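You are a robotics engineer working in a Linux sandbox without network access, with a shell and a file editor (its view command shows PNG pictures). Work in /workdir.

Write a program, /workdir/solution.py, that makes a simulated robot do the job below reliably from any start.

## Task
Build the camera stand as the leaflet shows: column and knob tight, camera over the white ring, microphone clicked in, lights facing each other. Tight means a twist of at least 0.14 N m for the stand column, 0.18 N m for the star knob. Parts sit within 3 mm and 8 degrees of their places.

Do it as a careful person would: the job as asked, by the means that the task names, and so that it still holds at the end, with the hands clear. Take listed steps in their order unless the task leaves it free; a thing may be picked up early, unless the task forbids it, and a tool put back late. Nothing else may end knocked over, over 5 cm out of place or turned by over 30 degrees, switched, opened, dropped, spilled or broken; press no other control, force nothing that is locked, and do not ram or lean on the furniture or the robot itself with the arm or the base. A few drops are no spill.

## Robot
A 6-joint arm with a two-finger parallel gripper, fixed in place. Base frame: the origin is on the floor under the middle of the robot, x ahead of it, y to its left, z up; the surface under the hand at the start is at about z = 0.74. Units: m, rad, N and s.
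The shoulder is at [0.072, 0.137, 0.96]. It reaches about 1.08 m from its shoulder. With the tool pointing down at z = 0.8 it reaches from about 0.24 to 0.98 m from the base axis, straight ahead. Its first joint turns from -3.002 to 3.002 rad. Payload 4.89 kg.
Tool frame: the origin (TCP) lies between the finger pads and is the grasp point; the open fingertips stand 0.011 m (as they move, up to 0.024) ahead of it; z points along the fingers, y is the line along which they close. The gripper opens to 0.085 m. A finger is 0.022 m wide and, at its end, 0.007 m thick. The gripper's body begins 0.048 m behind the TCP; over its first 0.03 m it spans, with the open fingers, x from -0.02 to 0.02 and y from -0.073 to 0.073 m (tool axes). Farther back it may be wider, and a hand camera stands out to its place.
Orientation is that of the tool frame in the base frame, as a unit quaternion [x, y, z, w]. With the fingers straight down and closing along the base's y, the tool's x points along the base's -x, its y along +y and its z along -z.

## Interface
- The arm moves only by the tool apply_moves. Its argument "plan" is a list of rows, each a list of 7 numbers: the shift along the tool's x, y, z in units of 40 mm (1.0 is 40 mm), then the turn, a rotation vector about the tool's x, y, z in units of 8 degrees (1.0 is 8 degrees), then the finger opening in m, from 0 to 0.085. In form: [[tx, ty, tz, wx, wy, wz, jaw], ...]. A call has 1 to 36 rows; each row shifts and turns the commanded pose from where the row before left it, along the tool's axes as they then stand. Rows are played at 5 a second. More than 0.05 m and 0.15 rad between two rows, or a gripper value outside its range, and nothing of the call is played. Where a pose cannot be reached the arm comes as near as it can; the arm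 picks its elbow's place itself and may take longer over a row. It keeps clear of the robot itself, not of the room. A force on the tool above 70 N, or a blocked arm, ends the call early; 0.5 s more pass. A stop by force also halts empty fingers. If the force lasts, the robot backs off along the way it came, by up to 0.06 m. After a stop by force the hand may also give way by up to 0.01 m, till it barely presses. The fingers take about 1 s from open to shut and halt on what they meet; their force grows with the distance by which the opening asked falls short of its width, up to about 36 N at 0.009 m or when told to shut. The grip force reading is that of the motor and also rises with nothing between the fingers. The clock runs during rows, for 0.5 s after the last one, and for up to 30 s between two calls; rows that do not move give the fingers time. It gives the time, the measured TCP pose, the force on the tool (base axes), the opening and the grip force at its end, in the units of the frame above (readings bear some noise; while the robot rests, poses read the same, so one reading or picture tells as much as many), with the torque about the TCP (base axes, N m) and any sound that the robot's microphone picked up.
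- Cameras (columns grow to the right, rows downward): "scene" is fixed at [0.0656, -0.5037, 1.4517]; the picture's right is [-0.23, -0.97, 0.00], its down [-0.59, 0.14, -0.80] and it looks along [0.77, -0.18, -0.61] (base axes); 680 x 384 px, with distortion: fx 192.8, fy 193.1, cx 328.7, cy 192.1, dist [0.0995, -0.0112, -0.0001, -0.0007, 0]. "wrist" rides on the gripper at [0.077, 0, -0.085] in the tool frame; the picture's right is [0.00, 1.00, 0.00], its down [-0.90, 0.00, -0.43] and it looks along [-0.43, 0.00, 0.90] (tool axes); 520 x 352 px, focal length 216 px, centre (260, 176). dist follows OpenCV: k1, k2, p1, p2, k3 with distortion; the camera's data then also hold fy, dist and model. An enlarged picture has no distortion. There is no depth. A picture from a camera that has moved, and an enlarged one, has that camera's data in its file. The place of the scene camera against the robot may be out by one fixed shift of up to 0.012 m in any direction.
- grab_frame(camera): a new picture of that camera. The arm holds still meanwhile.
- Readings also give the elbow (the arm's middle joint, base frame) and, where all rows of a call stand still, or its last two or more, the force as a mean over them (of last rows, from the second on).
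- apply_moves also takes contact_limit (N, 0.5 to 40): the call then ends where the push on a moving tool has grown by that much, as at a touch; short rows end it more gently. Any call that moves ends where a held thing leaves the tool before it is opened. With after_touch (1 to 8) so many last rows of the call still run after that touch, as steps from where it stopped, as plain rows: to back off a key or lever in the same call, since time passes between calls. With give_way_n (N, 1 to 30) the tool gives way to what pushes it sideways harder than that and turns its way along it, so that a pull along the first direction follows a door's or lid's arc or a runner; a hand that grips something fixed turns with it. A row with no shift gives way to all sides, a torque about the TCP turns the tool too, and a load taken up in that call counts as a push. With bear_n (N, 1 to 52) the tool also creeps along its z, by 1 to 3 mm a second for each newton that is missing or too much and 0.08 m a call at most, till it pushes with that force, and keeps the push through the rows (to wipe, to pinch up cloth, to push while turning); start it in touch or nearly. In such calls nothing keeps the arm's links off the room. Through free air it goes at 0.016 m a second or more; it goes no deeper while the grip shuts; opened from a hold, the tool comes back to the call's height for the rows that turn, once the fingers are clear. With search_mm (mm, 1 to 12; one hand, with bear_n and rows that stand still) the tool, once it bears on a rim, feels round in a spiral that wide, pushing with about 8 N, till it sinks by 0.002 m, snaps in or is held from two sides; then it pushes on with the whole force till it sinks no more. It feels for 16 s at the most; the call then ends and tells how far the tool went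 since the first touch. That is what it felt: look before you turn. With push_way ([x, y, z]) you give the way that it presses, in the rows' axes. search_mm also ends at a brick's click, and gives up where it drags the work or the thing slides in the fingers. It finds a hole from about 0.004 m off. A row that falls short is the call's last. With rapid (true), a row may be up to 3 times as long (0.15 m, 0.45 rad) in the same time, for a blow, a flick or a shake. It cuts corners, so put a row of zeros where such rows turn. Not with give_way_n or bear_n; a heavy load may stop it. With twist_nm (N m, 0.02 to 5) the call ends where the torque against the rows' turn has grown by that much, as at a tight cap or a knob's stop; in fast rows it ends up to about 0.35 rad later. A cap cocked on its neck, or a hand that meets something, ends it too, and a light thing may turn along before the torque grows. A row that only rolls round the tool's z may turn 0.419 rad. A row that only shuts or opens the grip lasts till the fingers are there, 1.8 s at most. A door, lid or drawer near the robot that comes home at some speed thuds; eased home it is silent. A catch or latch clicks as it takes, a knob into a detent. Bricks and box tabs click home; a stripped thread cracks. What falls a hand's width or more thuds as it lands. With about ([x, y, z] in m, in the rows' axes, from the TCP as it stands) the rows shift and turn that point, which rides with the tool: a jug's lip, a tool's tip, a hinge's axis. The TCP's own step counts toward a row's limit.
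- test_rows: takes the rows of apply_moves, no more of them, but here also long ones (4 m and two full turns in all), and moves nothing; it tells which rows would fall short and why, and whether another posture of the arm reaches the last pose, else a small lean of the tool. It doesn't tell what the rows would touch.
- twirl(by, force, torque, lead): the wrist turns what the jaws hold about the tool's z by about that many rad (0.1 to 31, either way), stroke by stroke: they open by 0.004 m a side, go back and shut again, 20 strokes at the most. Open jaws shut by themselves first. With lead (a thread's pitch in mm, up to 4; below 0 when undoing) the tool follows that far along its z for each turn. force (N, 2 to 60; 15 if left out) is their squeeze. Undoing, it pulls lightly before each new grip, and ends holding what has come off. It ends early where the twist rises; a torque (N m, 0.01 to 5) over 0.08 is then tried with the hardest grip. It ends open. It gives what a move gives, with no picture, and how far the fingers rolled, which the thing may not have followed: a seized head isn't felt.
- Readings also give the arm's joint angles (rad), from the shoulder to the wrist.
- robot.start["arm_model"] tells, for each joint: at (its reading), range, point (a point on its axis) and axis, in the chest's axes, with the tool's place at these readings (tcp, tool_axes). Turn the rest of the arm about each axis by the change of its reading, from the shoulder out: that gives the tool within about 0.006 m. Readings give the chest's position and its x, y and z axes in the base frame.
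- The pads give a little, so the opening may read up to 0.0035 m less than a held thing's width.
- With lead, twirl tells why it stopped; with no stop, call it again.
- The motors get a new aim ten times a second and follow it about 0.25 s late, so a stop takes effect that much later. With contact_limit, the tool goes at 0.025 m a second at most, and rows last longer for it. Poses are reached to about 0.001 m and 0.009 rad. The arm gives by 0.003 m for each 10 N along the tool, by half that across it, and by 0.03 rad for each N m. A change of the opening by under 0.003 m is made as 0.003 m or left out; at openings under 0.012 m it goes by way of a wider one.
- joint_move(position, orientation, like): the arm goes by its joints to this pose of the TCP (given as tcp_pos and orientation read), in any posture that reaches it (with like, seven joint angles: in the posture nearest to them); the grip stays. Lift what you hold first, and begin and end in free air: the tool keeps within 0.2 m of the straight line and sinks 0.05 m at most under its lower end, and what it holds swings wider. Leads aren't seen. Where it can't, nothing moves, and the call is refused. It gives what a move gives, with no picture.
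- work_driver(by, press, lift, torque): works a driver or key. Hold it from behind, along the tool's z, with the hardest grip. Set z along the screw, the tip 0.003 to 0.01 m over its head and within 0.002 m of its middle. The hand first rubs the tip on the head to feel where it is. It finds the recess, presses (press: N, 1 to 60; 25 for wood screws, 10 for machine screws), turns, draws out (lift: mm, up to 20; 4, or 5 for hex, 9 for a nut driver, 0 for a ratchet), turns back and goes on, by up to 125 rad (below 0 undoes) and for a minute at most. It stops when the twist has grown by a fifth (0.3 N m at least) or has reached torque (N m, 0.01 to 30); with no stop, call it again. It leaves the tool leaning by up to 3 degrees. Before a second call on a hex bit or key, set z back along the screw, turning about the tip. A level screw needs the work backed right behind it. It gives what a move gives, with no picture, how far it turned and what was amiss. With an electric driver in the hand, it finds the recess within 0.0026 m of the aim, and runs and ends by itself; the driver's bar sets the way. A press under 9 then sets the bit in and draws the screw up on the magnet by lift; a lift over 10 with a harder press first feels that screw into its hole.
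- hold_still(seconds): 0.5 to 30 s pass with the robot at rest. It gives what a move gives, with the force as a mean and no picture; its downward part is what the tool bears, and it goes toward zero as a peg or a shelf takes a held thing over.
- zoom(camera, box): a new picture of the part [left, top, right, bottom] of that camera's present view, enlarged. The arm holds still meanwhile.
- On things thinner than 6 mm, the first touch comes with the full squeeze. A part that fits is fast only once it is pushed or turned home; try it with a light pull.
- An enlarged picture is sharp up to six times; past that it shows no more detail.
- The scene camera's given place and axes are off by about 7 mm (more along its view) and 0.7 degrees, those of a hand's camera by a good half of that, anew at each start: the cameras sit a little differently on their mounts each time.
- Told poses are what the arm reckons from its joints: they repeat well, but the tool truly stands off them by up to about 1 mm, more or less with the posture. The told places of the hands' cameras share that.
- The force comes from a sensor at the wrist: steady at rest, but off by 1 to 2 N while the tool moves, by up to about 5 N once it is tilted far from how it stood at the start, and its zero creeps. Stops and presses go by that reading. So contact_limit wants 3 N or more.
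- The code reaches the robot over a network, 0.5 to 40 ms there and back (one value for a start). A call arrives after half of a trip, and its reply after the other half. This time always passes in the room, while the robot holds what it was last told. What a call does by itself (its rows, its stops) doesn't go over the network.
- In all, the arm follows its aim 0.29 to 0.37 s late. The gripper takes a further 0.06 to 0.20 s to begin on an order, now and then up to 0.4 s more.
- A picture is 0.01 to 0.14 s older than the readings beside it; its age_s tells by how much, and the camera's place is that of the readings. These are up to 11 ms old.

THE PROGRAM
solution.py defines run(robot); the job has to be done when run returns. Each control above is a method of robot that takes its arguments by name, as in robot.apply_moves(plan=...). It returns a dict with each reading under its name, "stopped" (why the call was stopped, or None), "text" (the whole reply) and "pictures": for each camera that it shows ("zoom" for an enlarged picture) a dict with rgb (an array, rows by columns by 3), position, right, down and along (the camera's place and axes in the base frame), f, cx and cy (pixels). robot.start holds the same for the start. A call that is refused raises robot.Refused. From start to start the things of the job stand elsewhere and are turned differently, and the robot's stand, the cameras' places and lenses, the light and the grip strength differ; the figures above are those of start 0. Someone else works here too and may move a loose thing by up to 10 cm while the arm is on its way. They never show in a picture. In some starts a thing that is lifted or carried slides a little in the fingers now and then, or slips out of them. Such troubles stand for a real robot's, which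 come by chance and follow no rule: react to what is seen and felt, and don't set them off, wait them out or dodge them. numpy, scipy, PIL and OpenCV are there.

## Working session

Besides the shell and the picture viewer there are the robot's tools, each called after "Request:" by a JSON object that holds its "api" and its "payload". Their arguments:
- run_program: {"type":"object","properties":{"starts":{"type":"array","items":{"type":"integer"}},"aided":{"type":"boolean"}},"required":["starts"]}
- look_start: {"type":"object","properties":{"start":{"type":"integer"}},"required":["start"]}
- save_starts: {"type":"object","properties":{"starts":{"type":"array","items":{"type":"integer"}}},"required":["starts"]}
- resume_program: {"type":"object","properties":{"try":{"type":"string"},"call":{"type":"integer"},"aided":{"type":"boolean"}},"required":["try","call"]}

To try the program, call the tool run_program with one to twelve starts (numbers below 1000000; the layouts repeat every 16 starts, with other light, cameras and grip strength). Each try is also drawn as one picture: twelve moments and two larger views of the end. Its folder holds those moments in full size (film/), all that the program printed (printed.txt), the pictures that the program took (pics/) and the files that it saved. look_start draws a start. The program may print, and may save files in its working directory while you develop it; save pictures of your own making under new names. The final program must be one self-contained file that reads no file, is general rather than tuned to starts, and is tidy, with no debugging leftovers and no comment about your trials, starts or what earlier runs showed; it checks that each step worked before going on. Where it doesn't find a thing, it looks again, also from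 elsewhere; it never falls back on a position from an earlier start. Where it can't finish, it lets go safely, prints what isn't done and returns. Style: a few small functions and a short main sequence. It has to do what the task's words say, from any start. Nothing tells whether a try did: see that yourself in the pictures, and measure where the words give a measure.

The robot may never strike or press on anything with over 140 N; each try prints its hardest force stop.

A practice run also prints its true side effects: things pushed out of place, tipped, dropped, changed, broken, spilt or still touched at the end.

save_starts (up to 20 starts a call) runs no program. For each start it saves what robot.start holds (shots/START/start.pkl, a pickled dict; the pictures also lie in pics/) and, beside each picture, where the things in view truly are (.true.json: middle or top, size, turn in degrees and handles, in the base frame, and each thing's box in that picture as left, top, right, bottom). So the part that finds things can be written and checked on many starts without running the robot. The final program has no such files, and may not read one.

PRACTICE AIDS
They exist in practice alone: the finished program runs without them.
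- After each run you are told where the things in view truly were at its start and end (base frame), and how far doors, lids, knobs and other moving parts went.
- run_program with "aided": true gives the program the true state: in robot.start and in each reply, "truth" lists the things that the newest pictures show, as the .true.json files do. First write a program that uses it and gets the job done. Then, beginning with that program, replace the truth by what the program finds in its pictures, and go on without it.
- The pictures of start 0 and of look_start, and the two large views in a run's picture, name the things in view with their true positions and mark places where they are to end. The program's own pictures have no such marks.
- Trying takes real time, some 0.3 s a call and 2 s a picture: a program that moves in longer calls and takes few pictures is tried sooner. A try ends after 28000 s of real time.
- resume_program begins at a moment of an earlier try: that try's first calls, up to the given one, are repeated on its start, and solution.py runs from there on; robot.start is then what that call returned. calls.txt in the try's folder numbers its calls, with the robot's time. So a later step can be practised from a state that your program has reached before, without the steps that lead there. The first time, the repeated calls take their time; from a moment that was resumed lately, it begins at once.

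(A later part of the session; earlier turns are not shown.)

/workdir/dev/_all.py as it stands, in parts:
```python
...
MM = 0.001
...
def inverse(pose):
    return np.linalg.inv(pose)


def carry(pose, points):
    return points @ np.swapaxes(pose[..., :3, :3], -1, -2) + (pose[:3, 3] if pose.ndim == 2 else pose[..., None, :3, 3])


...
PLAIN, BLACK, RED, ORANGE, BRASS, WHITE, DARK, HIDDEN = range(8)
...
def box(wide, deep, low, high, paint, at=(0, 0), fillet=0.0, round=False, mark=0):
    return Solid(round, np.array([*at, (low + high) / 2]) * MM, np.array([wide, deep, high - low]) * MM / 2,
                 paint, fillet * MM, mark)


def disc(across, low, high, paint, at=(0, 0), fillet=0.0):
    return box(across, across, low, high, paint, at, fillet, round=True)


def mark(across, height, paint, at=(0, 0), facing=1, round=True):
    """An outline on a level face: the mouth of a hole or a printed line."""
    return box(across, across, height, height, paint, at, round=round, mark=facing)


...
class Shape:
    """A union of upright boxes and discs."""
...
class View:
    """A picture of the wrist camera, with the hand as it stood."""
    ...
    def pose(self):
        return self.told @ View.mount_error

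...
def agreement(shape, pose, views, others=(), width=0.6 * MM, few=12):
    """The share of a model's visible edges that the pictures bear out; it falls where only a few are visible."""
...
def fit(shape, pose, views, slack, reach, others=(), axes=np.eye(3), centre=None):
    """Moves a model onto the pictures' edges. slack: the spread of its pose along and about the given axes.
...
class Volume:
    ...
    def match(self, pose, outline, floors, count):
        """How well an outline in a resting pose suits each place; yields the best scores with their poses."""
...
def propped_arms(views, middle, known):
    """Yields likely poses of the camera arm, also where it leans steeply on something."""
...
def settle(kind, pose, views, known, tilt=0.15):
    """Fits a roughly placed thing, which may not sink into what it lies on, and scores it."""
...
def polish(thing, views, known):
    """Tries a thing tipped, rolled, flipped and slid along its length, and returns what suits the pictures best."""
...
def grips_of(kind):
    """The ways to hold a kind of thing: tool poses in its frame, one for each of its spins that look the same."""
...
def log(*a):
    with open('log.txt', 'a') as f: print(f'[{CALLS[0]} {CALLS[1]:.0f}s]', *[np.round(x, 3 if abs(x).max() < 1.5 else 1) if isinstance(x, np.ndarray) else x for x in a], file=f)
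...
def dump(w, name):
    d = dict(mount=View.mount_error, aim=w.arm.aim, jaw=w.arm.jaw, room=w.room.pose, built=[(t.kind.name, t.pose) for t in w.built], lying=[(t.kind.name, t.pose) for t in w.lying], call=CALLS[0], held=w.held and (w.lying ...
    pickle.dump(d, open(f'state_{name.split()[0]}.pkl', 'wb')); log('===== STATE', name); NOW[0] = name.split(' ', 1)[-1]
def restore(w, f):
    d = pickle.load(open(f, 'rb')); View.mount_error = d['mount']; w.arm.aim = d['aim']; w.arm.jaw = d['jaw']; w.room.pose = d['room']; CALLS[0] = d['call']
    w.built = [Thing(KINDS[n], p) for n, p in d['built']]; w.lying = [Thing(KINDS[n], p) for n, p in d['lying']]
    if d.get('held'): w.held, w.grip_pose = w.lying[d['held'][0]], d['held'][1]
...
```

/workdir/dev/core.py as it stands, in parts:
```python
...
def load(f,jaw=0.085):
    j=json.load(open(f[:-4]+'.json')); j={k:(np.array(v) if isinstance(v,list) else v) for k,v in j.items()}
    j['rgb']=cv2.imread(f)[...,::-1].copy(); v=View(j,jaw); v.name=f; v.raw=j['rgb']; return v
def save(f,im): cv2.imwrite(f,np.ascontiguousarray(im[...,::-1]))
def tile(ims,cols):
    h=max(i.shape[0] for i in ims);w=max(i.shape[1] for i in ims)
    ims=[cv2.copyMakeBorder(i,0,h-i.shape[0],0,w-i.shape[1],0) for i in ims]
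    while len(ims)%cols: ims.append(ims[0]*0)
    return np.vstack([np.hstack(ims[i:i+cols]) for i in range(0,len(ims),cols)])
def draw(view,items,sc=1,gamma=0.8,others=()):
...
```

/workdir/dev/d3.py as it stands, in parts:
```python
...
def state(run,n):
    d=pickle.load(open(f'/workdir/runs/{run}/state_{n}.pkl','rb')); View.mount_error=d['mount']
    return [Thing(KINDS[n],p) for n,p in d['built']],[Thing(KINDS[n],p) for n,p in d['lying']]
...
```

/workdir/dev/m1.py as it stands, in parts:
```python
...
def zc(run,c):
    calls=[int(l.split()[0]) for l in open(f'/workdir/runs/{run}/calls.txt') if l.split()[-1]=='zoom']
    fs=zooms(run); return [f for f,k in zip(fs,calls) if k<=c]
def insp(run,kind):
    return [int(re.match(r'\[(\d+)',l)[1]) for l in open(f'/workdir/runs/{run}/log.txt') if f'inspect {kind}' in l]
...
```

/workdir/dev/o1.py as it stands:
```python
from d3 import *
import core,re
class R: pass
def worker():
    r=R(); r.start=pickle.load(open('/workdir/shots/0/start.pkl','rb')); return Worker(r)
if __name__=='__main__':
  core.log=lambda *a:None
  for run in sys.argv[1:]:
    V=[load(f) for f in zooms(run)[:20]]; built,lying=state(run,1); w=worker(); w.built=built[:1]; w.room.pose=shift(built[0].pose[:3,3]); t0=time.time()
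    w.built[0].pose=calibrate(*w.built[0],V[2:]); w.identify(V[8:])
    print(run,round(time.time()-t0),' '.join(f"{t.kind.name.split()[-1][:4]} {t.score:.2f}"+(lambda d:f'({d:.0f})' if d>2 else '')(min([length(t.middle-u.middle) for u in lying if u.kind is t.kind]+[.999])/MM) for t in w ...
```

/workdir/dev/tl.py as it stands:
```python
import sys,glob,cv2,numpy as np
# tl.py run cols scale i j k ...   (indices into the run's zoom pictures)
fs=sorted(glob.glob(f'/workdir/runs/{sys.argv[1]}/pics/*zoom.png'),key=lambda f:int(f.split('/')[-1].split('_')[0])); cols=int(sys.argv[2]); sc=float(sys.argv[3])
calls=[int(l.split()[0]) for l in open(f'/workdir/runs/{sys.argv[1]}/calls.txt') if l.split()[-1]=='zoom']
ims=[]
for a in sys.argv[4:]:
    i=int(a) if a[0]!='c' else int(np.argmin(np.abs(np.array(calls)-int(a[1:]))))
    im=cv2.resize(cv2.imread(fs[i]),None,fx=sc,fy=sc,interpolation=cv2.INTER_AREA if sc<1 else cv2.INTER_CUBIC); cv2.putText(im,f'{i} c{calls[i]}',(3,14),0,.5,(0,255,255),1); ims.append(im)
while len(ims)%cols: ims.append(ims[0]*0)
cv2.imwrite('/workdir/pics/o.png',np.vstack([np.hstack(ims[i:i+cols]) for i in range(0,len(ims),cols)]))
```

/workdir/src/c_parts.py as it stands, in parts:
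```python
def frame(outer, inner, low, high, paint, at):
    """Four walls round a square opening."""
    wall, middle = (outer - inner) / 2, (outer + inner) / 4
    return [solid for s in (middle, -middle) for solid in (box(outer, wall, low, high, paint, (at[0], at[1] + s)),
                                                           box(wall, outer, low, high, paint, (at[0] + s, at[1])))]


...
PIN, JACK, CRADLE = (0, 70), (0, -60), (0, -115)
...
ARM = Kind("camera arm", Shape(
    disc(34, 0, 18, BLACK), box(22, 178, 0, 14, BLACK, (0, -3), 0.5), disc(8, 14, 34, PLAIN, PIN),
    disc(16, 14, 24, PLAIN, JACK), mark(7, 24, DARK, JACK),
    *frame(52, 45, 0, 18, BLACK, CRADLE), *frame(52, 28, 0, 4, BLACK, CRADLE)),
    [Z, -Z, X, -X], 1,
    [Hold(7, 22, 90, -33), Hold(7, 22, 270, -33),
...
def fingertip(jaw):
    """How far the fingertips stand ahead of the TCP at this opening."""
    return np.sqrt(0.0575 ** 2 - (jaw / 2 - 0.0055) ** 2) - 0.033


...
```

```bash
cd /workdir; grep -E "^\[(781|1000) " runs/034_start113/log.txt | grep -E "lamp|film|weight" | cut -c1-150; for s in 115 118; do echo == $s; n=$(grep -n "STATE 3" runs/034_start$s/log.txt | cut -d: -f1); tail -n +$n runs/034_start$s/log.txt | grep -v -E "found (cream|leaflet|film|lamp|micro|cube|white|star|brass|counter)|base base|perched" | head -64 | cut -c1-170; done
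```

```text
[781 2520s] perched counterweight 0.74 err [-0.4  0.2 -0.7] tilt 0v0
[781 2520s] found film light 0.67 err [-1.1  0.7  0.1] tilt 0v0 yaw 0.4 [0.53]
[781 2520s] found film light 0.57 err [-1.2  0.6  0.3] tilt 0v0 yaw 0.2 [0.3]
[781 2520s] found counterweight 0.29 err [   8.7  310.2 -177.4] tilt 0v0 BAD [0.34]
[781 2520s] found lamp post 0.5 err [-0.9 -0.3 -0.5] tilt 0v0 yaw -2.6 [0.28]
[781 2520s] found lamp post 0.34 err [-227.7 -184.3  -32. ] tilt 90v0 BAD [0.28]
[1000 3226s] perched counterweight 0.74 err [-0.5  0.4 -0.5] tilt 0v0
[1000 3226s] found film light 0.66 err [-0.9  0.6 -0. ] tilt 2v0 yaw 0.2 [0.58]
[1000 3226s] found film light 0.61 err [-1.6  0.   0.1] tilt 1v0 yaw -0.4 [0.11]
[1000 3226s] found counterweight 0.3 err [ -33.4  327.3 -178.2] tilt 0v0 BAD [0.28]
[1000 3226s] found lamp post 0.6 err [-1.4 -0.1 -0.9] tilt 0v0 yaw -2.5 [0.33]
[1000 3226s] found lamp post 0.35 err [-288.4  -47.4    8.1] tilt 8v0 yaw -2.1 BAD [0.28]
== 115
[213 620s] ===== STATE 3 camera arm
[214 628s] grip camera arm 0.59 direct 0.59 lean 0 stop None
[223 656s] inspect camera arm 0.66 err [ 0.4 -0.1  0.6] tilt 10v10 yaw -0.2 [-0.078 -0.55   0.453]
[223 656s] grip camera arm 0.49 direct 0.49 lean 0 stop None
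[226 693s] grasped 0.022 0.022 [-0.23 -0.29 -0.12] [ 0.011  0.303 -0.028]
[229 705s]   < {} force: [-0.3, 0.3, -0.3] | mean force: [-0.35, 0.24, -0.52] | heard: thud
[229 705s] DROP camera arm [ 0.647 -0.419  1.026]
[231 711s] TROUBLE the camera arm slipped out of the fingers
[234 720s]    MOVED counterweight [0.549, -0.442, 0.759] -23.0 0
[234 720s]    MOVED cube camera [0.73, -0.405, 0.77] -29.0 0
[274 824s] found camera arm 0.63 err [-0.5  0.4 -0.2] tilt 176v176 [0.44]
[275 857s] grip camera arm 7.66 direct inf lean 180 stop [[-0.557, -0.557, -0.616], [0.603, 0.115, 0.78]]
[282 892s] inspect camera arm 0.76 err [-0.7 -0.1  0. ] tilt 176v176 [-0.208 -0.547  0.228]
[282 892s] grip camera arm 7.59 direct inf lean 180 stop [[-0.557, -0.557, -0.616], [0.603, 0.115, 0.78]]
[285 918s] grasped 0.022 0.022 [-0.51  0.28 -0.4 ] [0.103 0.223 0.454]
[287 924s] DROP camera arm [ 0.587 -0.435  0.95 ]
[289 929s] TROUBLE the camera arm slipped out of the fingers
[329 1025s] found camera arm 0.59 err [ 0.1  0.5 -0.2] tilt 176v176 [0.39]
[330 1058s] grip camera arm 7.66 direct inf lean 180 stop [[-0.557, -0.557, -0.616], [0.603, 0.115, 0.78]]
[340 1100s] inspect camera arm 0.78 err [ 0.3  0.2 -0.5] tilt 176v176 [ 0.199 -0.332 -0.32 ]
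[340 1100s] grip camera arm 7.59 direct inf lean 180 stop [[-0.557, -0.557, -0.616], [0.603, 0.115, 0.78]]
[344 1140s] grasped 0.022 0.022 [-0.64 -0.47  0.28] [ 0.107  0.733 -0.115]
[351 1166s] held camera arm 0.56 err [0.7 0.3 0.3] tilt 128v128 0 [0.56 0.66 0.67] [0.086 0.175 0.28 ] [ 0.021 -0.628 -0.205]
[354 1203s] set down [0.066 0.499 0.346] [-1.2  0.  -2.1]
[357 1211s] grip camera arm 6.87 direct inf lean 90 stop [[-0.0, -0.788, 0.616], [0.565, 0.199, 0.768]]
[366 1259s] inspect camera arm 0.73 err [-0.4  0.1  0.3] tilt 153v153 [-4.1 -2.2 -7.3]
[366 1259s] grip camera arm 8.41 direct inf lean 180 stop [[-0.557, -0.557, -0.616], [0.603, 0.115, 0.78]]
[375 1305s] inspect camera arm 0.65 err [0.3 0.1 0.1] tilt 154v153 [ 0.727 -0.03  -0.139]
[375 1305s] grip camera arm 8.35 direct inf lean 180 stop [[-0.557, -0.557, -0.616], [0.603, 0.115, 0.78]]
[379 1345s] grasped 0.022 0.022 [-1.7 -0.6 -0.4] [ 0.495 -0.553 -0.249]
[383 1353s] held camera arm 0.65 err [-0.1 -1.6 -1. ] tilt 128v128 1 [0.5  0.65 0.65] [-0.9  0.5  2.1] [ 0.019 -0.158  0.043]
[386 1390s] set down [ 0.525  0.206 -1.17 ] [-0.7  0.3 -0.9]
[389 1400s] grip camera arm 6.86 direct inf lean 90 stop [[-0.0, -0.788, 0.616], [0.565, 0.199, 0.768]]
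[398 1445s] inspect camera arm 0.74 err [-0.2  0.3 -0.2] tilt 154v155 [-3.3 -0.6 -6.5]
[398 1445s] grip camera arm 8.33 direct inf lean 180 stop [[-0.557, -0.557, -0.616], [0.603, 0.115, 0.78]]
[406 1489s] inspect camera arm 0.64 err [0.1 0.5 0.2] tilt 155v155 [0.219 0.196 0.46 ]
[406 1489s] grip camera arm 8.29 direct inf lean 180 stop [[-0.557, -0.557, -0.616], [0.603, 0.115, 0.78]]
[409 1527s] grasped 0.022 0.022 [-1.06 -0.24 -0.38] [-0.063  0.324  0.231]
[412 1533s] held camera arm 0.65 err [-1.  -1.8 -1.5] tilt 128v128 1 [0.46 0.65 0.66] [-1.2  0.4  2.2] [ 0.026 -0.18   0.005]
[414 1561s] set down [ 0.1  0.8 -2.4] [-1.8 -0.6 -2. ]
[417 1570s] grip camera arm 6.85 direct inf lean 90 stop [[-0.0, -0.788, 0.616], [0.565, 0.199, 0.768]]
[426 1615s] inspect camera arm 0.74 err [-0.4  0.8 -0.1] tilt 155v155 [-3.2 -0.8 -5. ]
[426 1615s] grip camera arm 8.3 direct inf lean 180 stop [[-0.557, -0.557, -0.616], [0.603, 0.115, 0.78]]
[432 1655s] inspect camera arm 0.63 err [0.  0.9 0.1] tilt 156v155 [0.423 0.191 0.229]
[432 1655s] grip camera arm 8.23 direct inf lean 180 stop [[-0.557, -0.557, -0.616], [0.603, 0.115, 0.78]]
[436 1694s] grasped 0.022 0.022 [-0.57 -0.01  0.47] [ 0.046  0.049 -0.461]
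[440 1701s] held camera arm 0.66 err [5.6 4.4 5.1] tilt 128v128 BAD 11 [0.44 0.62 0.66] [-0.695  0.37   0.63 ] [ 0.  -7.4  0. ]
[443 1728s] set down [0.1 0.1 7.3] [-1.2 -1.1 -1.9]
[445 1734s] TROUBLE the camera arm could not be brought into the right grip
[446 1737s] grip camera arm 6.87 direct inf lean 90 stop [[-0.0, -0.788, 0.616], [0.565, 0.199, 0.768]]
[453 1778s] inspect camera arm 0.71 err [-0.6 -0.3  0.4] tilt 156v158 [ -2.5  -2.2 -14.2]
[453 1778s] grip camera arm 8.21 direct inf lean 180 stop [[-0.557, -0.557, -0.616], [0.603, 0.115, 0.78]]
[460 1820s] inspect camera arm 0.65 err [ 0.3  0.1 -0.5] tilt 158v158 [ 0.835  0.453 -0.81 ]
[460 1820s] grip camera arm 8.12 direct inf lean 180 stop [[-0.557, -0.557, -0.616], [0.603, 0.115, 0.78]]
[463 1857s] grasped 0.022 0.022 [-0.56  0.34  0.65] [ 0.36   0.392 -0.47 ]
[466 1863s] held camera arm 0.65 err [-0.2 -1.4 -1.3] tilt 128v128 1 [0.49 0.65 0.66] [-1.2  0.2  2. ] [ 0.003 -0.159 -0.019]
[468 1898s] set down [ 0.5  0.3 -2.3] [-1.3 -0.7 -1.8]
[471 1907s] grip camera arm 6.88 direct inf lean 90 stop [[-0.0, -0.788, 0.616], [0.565, 0.199, 0.768]]
[477 1949s] inspect camera arm 0.74 err [-0.1  0.4 -0.1] tilt 154v155 [-3.4 -0.7 -5.1]
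[477 1949s] grip camera arm 8.33 direct inf lean 180 stop [[-0.557, -0.557, -0.616], [0.603, 0.115, 0.78]]
[486 1996s] inspect camera arm 0.65 err [ 0.3  0.3 -0.1] tilt 155v155 [ 0.447 -0.12   0.007]
[486 1996s] grip camera arm 8.28 direct inf lean 180 stop [[-0.557, -0.557, -0.616], [0.603, 0.115, 0.78]]
[490 2036s] grasped 0.022 0.022 [-1.01 -0.03  0.73] [-0.079 -0.134 -0.209]
[494 2044s] held camera arm 0.68 err [2.9 0.8 1.6] tilt 128v128 7 [0.51 0.65 0.68] [-0.858  0.077  0.995] [ 0.  -3.7 -0.1]
== 118
[300 863s] ===== STATE 3 camera arm
[301 870s] grip camera arm 0.44 direct 0.44 lean 0 stop None
[312 894s] inspect camera arm 0.72 err [-0.6 -0.9 -0.9] tilt 0v0 yaw -0.4 [0.253 0.486 0.12 ]
[312 894s] grip camera arm 0.44 direct 0.44 lean 0 stop None
[316 932s] grasped 0.0221 0.022 [0.02 0.24 1.11] [ 0.102 -0.241 -0.219]
[319 942s]   < {} force: [0.1, -0.5, 0.6] | mean force: [0.22, 0.13, 1.05] | heard: thud, thud
[319 942s] DROP camera arm [ 0.643 -0.108  1.026]
[321 948s] TROUBLE the camera arm slipped out of the fingers
[363 1044s] found camera arm 0.62 err [-0.5 -0.2 -0.6] tilt 176v176 [0.33]
[364 1077s] grip camera arm 7.75 direct inf lean 180 stop [[-0.557, -0.557, -0.616], [0.61, -0.073, 0.79]]
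[374 1130s] inspect camera arm 0.61 err [-0.5 -0.3 -0.2] tilt 175v176 [-0.066 -0.116  0.469]
[374 1130s] grip camera arm 7.71 direct inf lean 180 stop [[-0.557, -0.557, -0.616], [0.61, -0.073, 0.79]]
[377 1167s] grasped 0.0221 0.022 [ 0.7 -0.   1.5] [-0.383 -0.272 -0.181]
[379 1177s] DROP camera arm [ 0.718 -0.235  0.808]
[381 1183s] TROUBLE the camera arm slipped out of the fingers
[422 1282s] found camera arm 0.6 err [-1.8 -0.5 -0.6] tilt 180v180 [0.43]
[423 1314s] grip camera arm 7.71 direct inf lean 165 stop [[-0.557, -0.557, -0.616], [0.592, 0.263, 0.78]]
[432 1360s] inspect camera arm 0.52 err [-1.3  0.1 -0.5] tilt 180v180 [0.437 0.659 0.059]
[432 1360s] grip camera arm 7.66 direct inf lean 165 stop [[-0.557, -0.557, -0.616], [0.592, 0.263, 0.78]]
[436 1398s] grasped 0.0221 0.022 [ 0.33 -0.72  1.45] [0.166 0.621 0.161]
[443 1420s] held camera arm 0.8 err [-4.5 -3.  -3. ] tilt 128v128 BAD 5 [0.47 0.71 0.8 ] [-1.8  0.3  1.2] [ 0.  -3.6 -0.1]
[445 1447s] set down [ 0.7  0.4 -6.9] [-0.8  1.2  4.1]
[448 1455s] grip camera arm 7.06 direct inf lean 90 stop [[-0.0, -0.788, 0.616], [0.574, 0.247, 0.768]]
[458 1502s] inspect camera arm 0.24 err [ 4.  -0.3 10.5] tilt 126v179 BAD [ 0.6 -4.4  4. ]
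[458 1502s] TROUBLE the camera arm is not where it was
[503 1632s] found camera arm 0.62 err [-0.4 -0.  -1.3] tilt 179v179 [0.49]
[504 1664s] grip camera arm 7.6 direct inf lean 180 stop [[-0.557, -0.557, -0.616], [0.649, -0.112, 0.79]]
[514 1714s] inspect camera arm 0.7 err [ 0.4 -0.1 -1.1] tilt 179v179 [ 0.867 -0.02   0.107]
[514 1714s] grip camera arm 7.58 direct inf lean 180 stop [[-0.557, -0.557, -0.616], [0.649, -0.112, 0.79]]
[518 1753s] grasped 0.0221 0.022 [-0.2 -1.1  1.9] [-0.142  0.175 -0.204]
[525 1771s] held camera arm 0.74 err [-1.1 -0.4  0.1] tilt 128v128 0 [0.74 0.73 0.74] [ 0.776 -0.368 -0.033] [-0.031  0.12  -0.075]
[527 1789s] set down [ 0.004  0.293 -0.084] [-0.9  1.1  3.1]
[530 1797s] grip camera arm 6.72 direct inf lean 90 stop [[-0.0, -0.788, 0.616], [0.629, 0.247, 0.768]]
[542 1849s] inspect camera arm 0.61 err [-1.8 -1.   0.6] tilt 151v154 [-5.7 -3.8 -5.8]
[542 1849s] grip camera arm 8.52 direct inf lean 180 stop [[-0.557, -0.557, -0.616], [0.649, -0.112, 0.79]]
[550 1893s] inspect camera arm 0.58 err [-1.5 -0.6  0.9] tilt 151v154 [0.25  0.372 0.289]
[550 1893s] grip camera arm 8.5 direct inf lean 180 stop [[-0.557, -0.557, -0.616], [0.649, -0.112, 0.79]]
[554 1932s] grasped 0.0224 0.022 [-0.5  1.   2.6] [ 0.282 -0.648 -0.341]
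[557 1937s] held camera arm 0.67 err [-0.  -0.4  1.3] tilt 128v131 0 [0.67 0.71 0.72] [-0.25  -0.41   0.208] [-0.09  -0.893  0.108]
[559 1954s] set down [-0.05   0.049 -0.144] [-0.9  1.5  2.9]
[562 1962s] grip camera arm 6.72 direct inf lean 90 stop [[-0.0, -0.788, 0.616], [0.629, 0.247, 0.768]]
[572 2001s] inspect camera arm 0.33 err [-1.5  1.5  6.1] tilt 128v154 BAD [-8.3 -2.9 -0.3]
[572 2001s] TROUBLE the camera arm is not where it was
[615 2113s] found camera arm 0.56 err [-1.3 -0.5  0.2] tilt 154v154 [0.23]
[616 2145s] grip camera arm 8.39 direct inf lean 180 stop [[-0.557, -0.557, -0.616], [0.649, -0.112, 0.79]]
[622 2185s] inspect camera arm 0.43 err [-1.  -0.4  0.5] tilt 152v154 [0.293 0.074 0.25 ]
[622 2185s] grip camera arm 8.41 direct inf lean 180 stop [[-0.557, -0.557, -0.616], [0.649, -0.112, 0.79]]
[626 2224s] grasped 0.0221 0.022 [-0.3  0.8  2.8] [ 0.952 -0.575 -0.201]
[630 2231s] held camera arm 0.71 err [-1.1 -0.7  0.6] tilt 128v129 0 [0.71 0.73 0.74] [-0.595 -0.186  0.119] [-0.053 -0.276  0.09 ]
[633 2257s] set down [ 0.008 -0.528  0.509] [-0.3  1.3  2. ]
[636 2265s] grip camera arm 6.74 direct inf lean 90 stop [[-0.0, -0.788, 0.616], [0.629, 0.247, 0.768]]
[650 2313s] inspect camera arm 0.36 err [-1.1  1.1  6.2] tilt 132v154 BAD [-6.2 -3.8 -0.7]
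[650 2313s] TROUBLE the camera arm is not where it was
[694 2445s] found camera arm 0.56 err [-1.8 -0.1 -0. ] tilt 154v154 [0.31]
[695 2477s] grip camera arm 8.39 direct inf lean 180 stop [[-0.557, -0.557, -0.616], [0.649, -0.111, 0.79]]
[704 2498s] inspect camera arm 0.44 err [-1.6 -0.3  0.5] tilt 152v154 [ 0.137 -0.178  0.565]
[704 2498s] grip camera arm 8.47 direct inf lean 180 stop [[-0.557, -0.557, -0.616], [0.649, -0.111, 0.79]]
[708 2520s] grasped 0.0221 0.022 [-0.4  0.6  3.6] [ 0.231  0.24  -0.393]
[712 2527s] held camera arm 0.71 err [-0.7 -0.6  0.1] tilt 128v130 0 [0.71 0.72 0.74] [ 0.026 -0.513  0.078] [-0.075 -0.296 -0.017]
[715 2544s] set down [-0.183  0.123  0.332] [-0.7  1.3  2. ]
[718 2552s] grip camera arm 6.73 direct inf lean 90 stop [[-0.0, -0.788, 0.616], [0.629, 0.247, 0.768]]
[732 2598s] inspect camera arm 0.36 err [1.  1.4 5.3] tilt 129v154 BAD [-3.9 -3.4 -1.4]
[732 2598s] TROUBLE the camera arm is not where it was
[775 2714s] found camera arm 0.61 err [-1.8 -0.4  0.1] tilt 154v154 [0.22]
```

```bash
cd /workdir/dev; python3 tl.py 034_start118 3 0.85 c374 c432 c443 c525 c542 c572; cp ../pics/o.png ../pics/o1.png; python3 tl.py 034_start115 3 0.85 c282 c351 c440; python3 -c "
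import cv2,numpy as np
a=np.vstack([cv2.imread('/workdir/pics/o1.png'),cv2.imread('/workdir/pics/o.png')]); cv2.imwrite('/workdir/pics/o.png',(255*(a/255.)**.65).astype(np.uint8))"
```

```text
(no output)
```

View /workdir/pics/o.png

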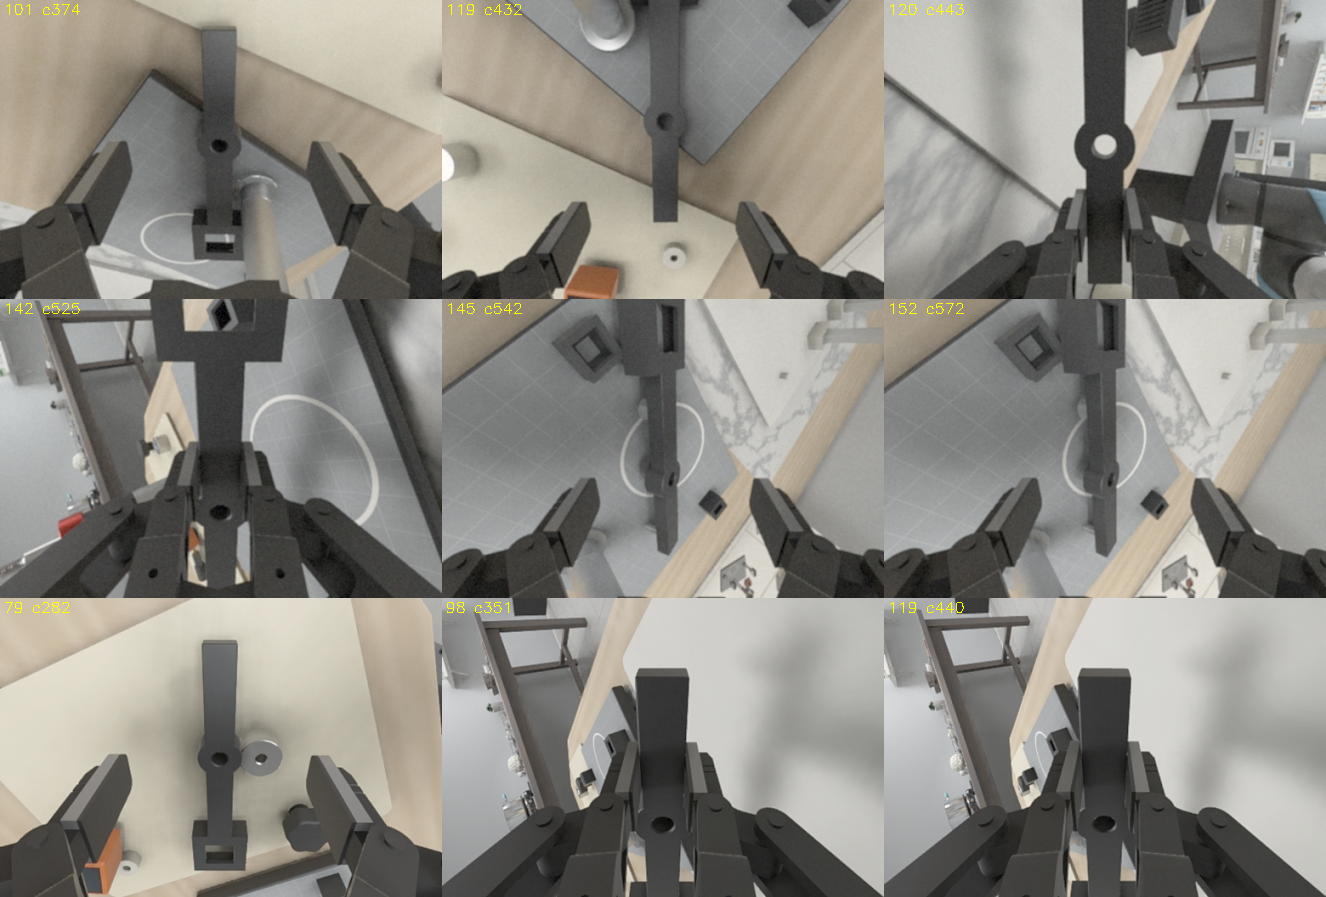

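```bash
cd /workdir/dev; cat > k2.py <<'E'
from b1 import *
ims=[]
def arm_from(run,n,c,hint=None):
    w=worker(); restore(w,f'/workdir/runs/{run}/state_{n}.pkl')
    Zs=zc(run,hint); V=[load(f,.085) for f in Zs[-15:-3]]
    known=w.built+[t for t in w.lying if t.kind is not ARM]
    T=[settle(ARM,p,V,known) for p in propped_arms(V,w.room.pose[:3,3],known)]; t=polish(max(T,key=lambda t:t.score),V,known)
    V=[load(f,.085) for f in zc(run,c)[-3:]]; t=polish(t,V,known); print(t.score,t.pose[2,:3]); return t,V,View.mount_error
out=[]
for run,c,h in (('034_start115',282,274),('034_start118',622,615)):
    t,V,m=arm_from(run,3,c,h); out.append((t.pose,[v.name for v in V],m))
    for v in V: ims.append(draw(v,[t],1.5,.5))
pickle.dump(out,open('k2.pkl','wb'))
save('/workdir/pics/o.png',tile(ims,2))
E
python3 k2.py
```

```text
0.7574182666084152 [-0.0241  0.0724 -0.9971]
0.4273605838419911 [-0.4631  0.02   -0.8861]
```

View /workdir/pics/o.png

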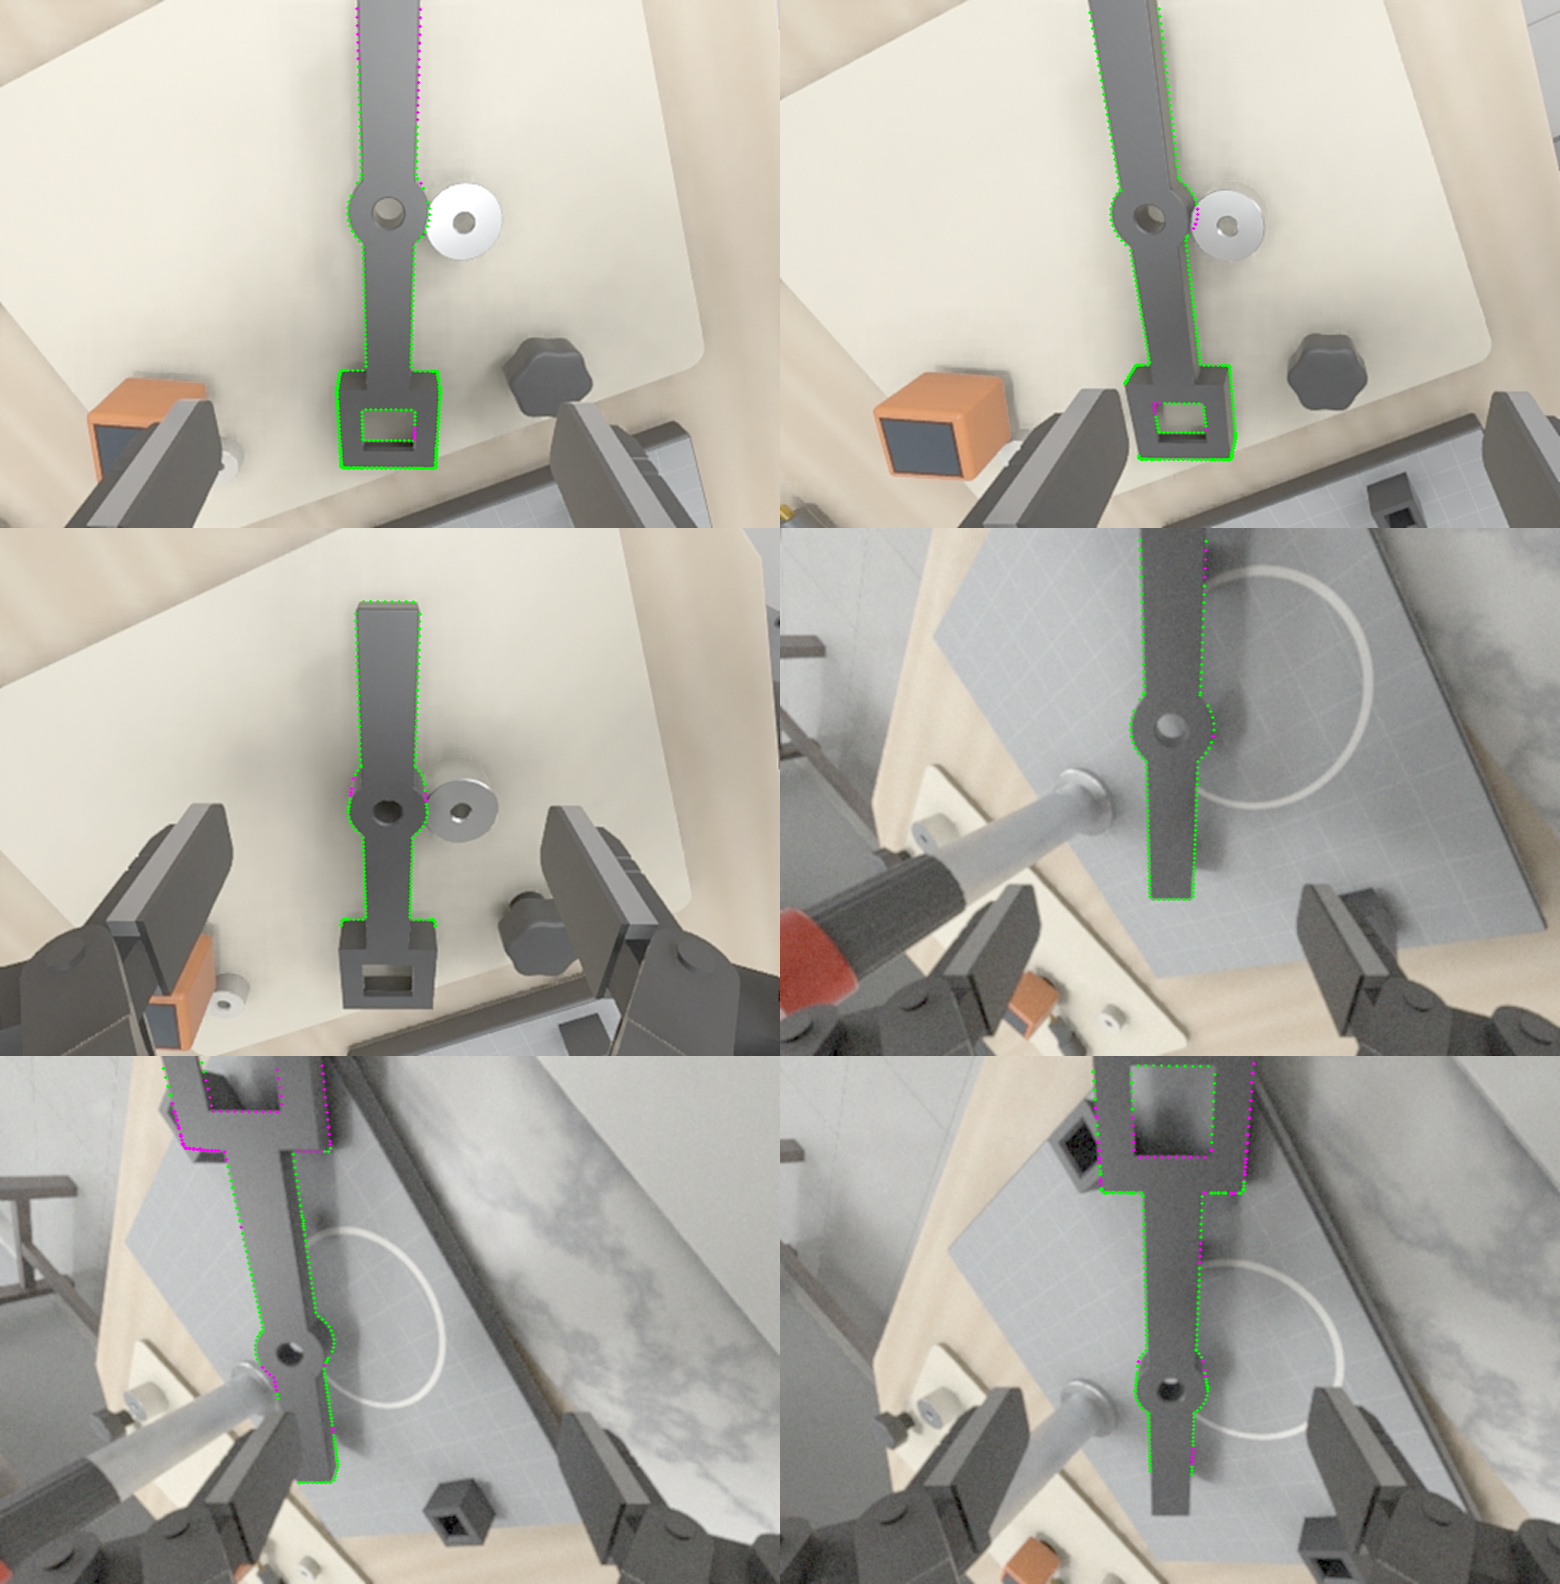

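```bash
cd /workdir/dev; cat > k3.py <<'E'
from b1 import *
def mk(f,w=22,fh=0): return Shape(disc(34, 0, 18, BLACK,fillet=fh), box(w, 178, 0, 14, BLACK, (0, -3), f), disc(8, 14, 34, PLAIN, PIN),
    disc(16, 14, 24, PLAIN, JACK), mark(7, 24, DARK, JACK),*frame(52, 45, 0, 18, BLACK, CRADLE), *frame(52, 28, 0, 4, BLACK, CRADLE))
S=[mk(f) for f in (.5,1,1.5,2,2.5)]+[mk(1.5,22,.6)]
sets=[(p,[load(f) for f in fs],m) for p,fs,m in pickle.load(open('k2.pkl','rb'))]
for run in ['034_start115','034_start117','034_start118','034_start120','034_start121','034_start123']:
    b,l=state(run,3); t=[t for t in l if t.kind is ARM][0]; V=[load(f) for f in zc(run,insp(run,'camera arm')[0])[-3:]]
    sets.append((polish(t,V,b).pose,V,View.mount_error))
for p,V,m in sets:
    View.mount_error=m; o=[]
    for s in S:
        q=fit(s,p,V,[2*MM]*3+[.03]*3,3*MM); o.append(f'{agreement(s,q,V,width=.4*MM):.3f}/{(q-p)[2,3]*1e3:.1f}')
    print(*o)
print('held')
G=[g.poses[0] for g in grips_of(ARM)]
for run in ['034_start115','034_start117','034_start118','034_start121','034_start122','034_start123']:
    state(run,3)
    for c in [int(re.match(r'\[(\d+)',l)[1]) for l in open(f'/workdir/runs/{run}/log.txt') if 'held camera arm' in l][:3]:
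        v=load(zc(run,c)[-1],.022); g=max(G,key=lambda g:agreement(S[2],v.tool@inverse(g),[v],width=.8*MM)); p=v.tool@inverse(g); o=[]
        for s in S:
            cen=carry(g,(fingertip(.022)-6*MM)*Z)
            q=fit(s,p,[v],[.5*MM]*3+[.007,.02,.007],3*MM,(),v.tool[:3,:3],cen); r=fit(s,p,[v],[2*MM,.5*MM,2*MM,.007,.03,.007],3*MM,(),v.tool[:3,:3],cen)
            o.append(f'{agreement(s,q,[v],width=.4*MM):.2f},{agreement(s,r,[v],width=.4*MM):.2f}/{((carry(r,cen)-carry(p,cen))@v.tool[:3,2])*1e3:.1f}')
        print(run[-3:],c,*o)
E
python3 k3.py
```

```text
0.816/0.0 0.819/0.1 0.820/0.1 0.819/0.2 0.816/0.2 0.828/0.3
0.440/0.0 0.446/0.1 0.453/0.3 0.456/0.4 0.456/0.4 0.460/0.3
0.689/0.0 0.690/0.1 0.689/0.2 0.686/0.2 0.683/0.3 0.692/0.2
0.790/-0.1 0.794/0.0 0.793/0.1 0.788/0.1 0.785/0.1 0.796/0.1
0.752/0.4 0.754/0.4 0.756/0.4 0.758/0.5 0.758/0.5 0.760/0.5
0.881/-0.0 0.881/-0.0 0.879/0.0 0.876/-0.0 0.874/-0.1 0.885/0.1
0.651/-0.0 0.655/0.1 0.654/0.2 0.652/0.3 0.648/0.3 0.653/0.3
0.663/0.0 0.666/0.1 0.667/0.2 0.666/0.3 0.663/0.3 0.672/0.2
held
115 351 0.55,0.67/1.8 0.59,0.67/1.6 0.62,0.69/1.3 0.65,0.69/1.1 0.67,0.70/0.9 0.62,0.69/1.3
115 383 0.59,0.61/0.5 0.60,0.60/0.3 0.60,0.60/0.1 0.60,0.60/0.1 0.59,0.59/0.0 0.60,0.60/0.1
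115 412 0.61,0.62/0.6 0.61,0.61/0.4 0.61,0.61/0.2 0.61,0.61/0.1 0.60,0.60/-0.1 0.61,0.61/0.2
117 363 0.80,0.80/-0.0 0.81,0.81/-0.1 0.81,0.81/-0.1 0.81,0.81/-0.1 0.80,0.80/-0.2 0.81,0.81/-0.1
118 443 0.66,0.83/0.5 0.67,0.84/0.4 0.67,0.84/0.4 0.68,0.85/0.4 0.68,0.85/0.4 0.68,0.83/0.0
118 525 0.74,0.73/0.1 0.75,0.75/0.1 0.76,0.75/0.0 0.77,0.76/-0.0 0.78,0.78/-0.1 0.76,0.75/0.0
118 557 0.64,0.71/1.2 0.65,0.72/1.2 0.66,0.73/1.1 0.68,0.74/1.1 0.69,0.75/1.0 0.66,0.73/1.1
121 526 0.57,0.60/-0.3 0.57,0.60/-0.3 0.57,0.60/-0.3 0.57,0.60/-0.3 0.57,0.60/-0.3 0.57,0.60/-0.3
121 551 0.73,0.74/-0.6 0.74,0.74/-0.6 0.74,0.75/-0.6 0.74,0.75/-0.7 0.75,0.75/-0.7 0.73,0.75/-0.6
121 591 0.66,0.66/0.1 0.67,0.67/0.1 0.67,0.68/0.0 0.68,0.68/-0.0 0.69,0.69/-0.0 0.67,0.68/0.0
122 219 0.47,0.47/-0.3 0.47,0.47/-0.5 0.47,0.48/-0.6 0.47,0.48/-0.7 0.47,0.49/-0.6 0.48,0.48/-0.6
122 440 0.72,0.72/-0.1 0.73,0.73/-0.1 0.74,0.74/-0.1 0.75,0.75/-0.1 0.76,0.75/-0.1 0.74,0.74/-0.1
123 337 0.66,0.68/0.3 0.67,0.69/0.3 0.67,0.69/0.2 0.68,0.70/0.2 0.68,0.70/0.2 0.67,0.69/0.2
```

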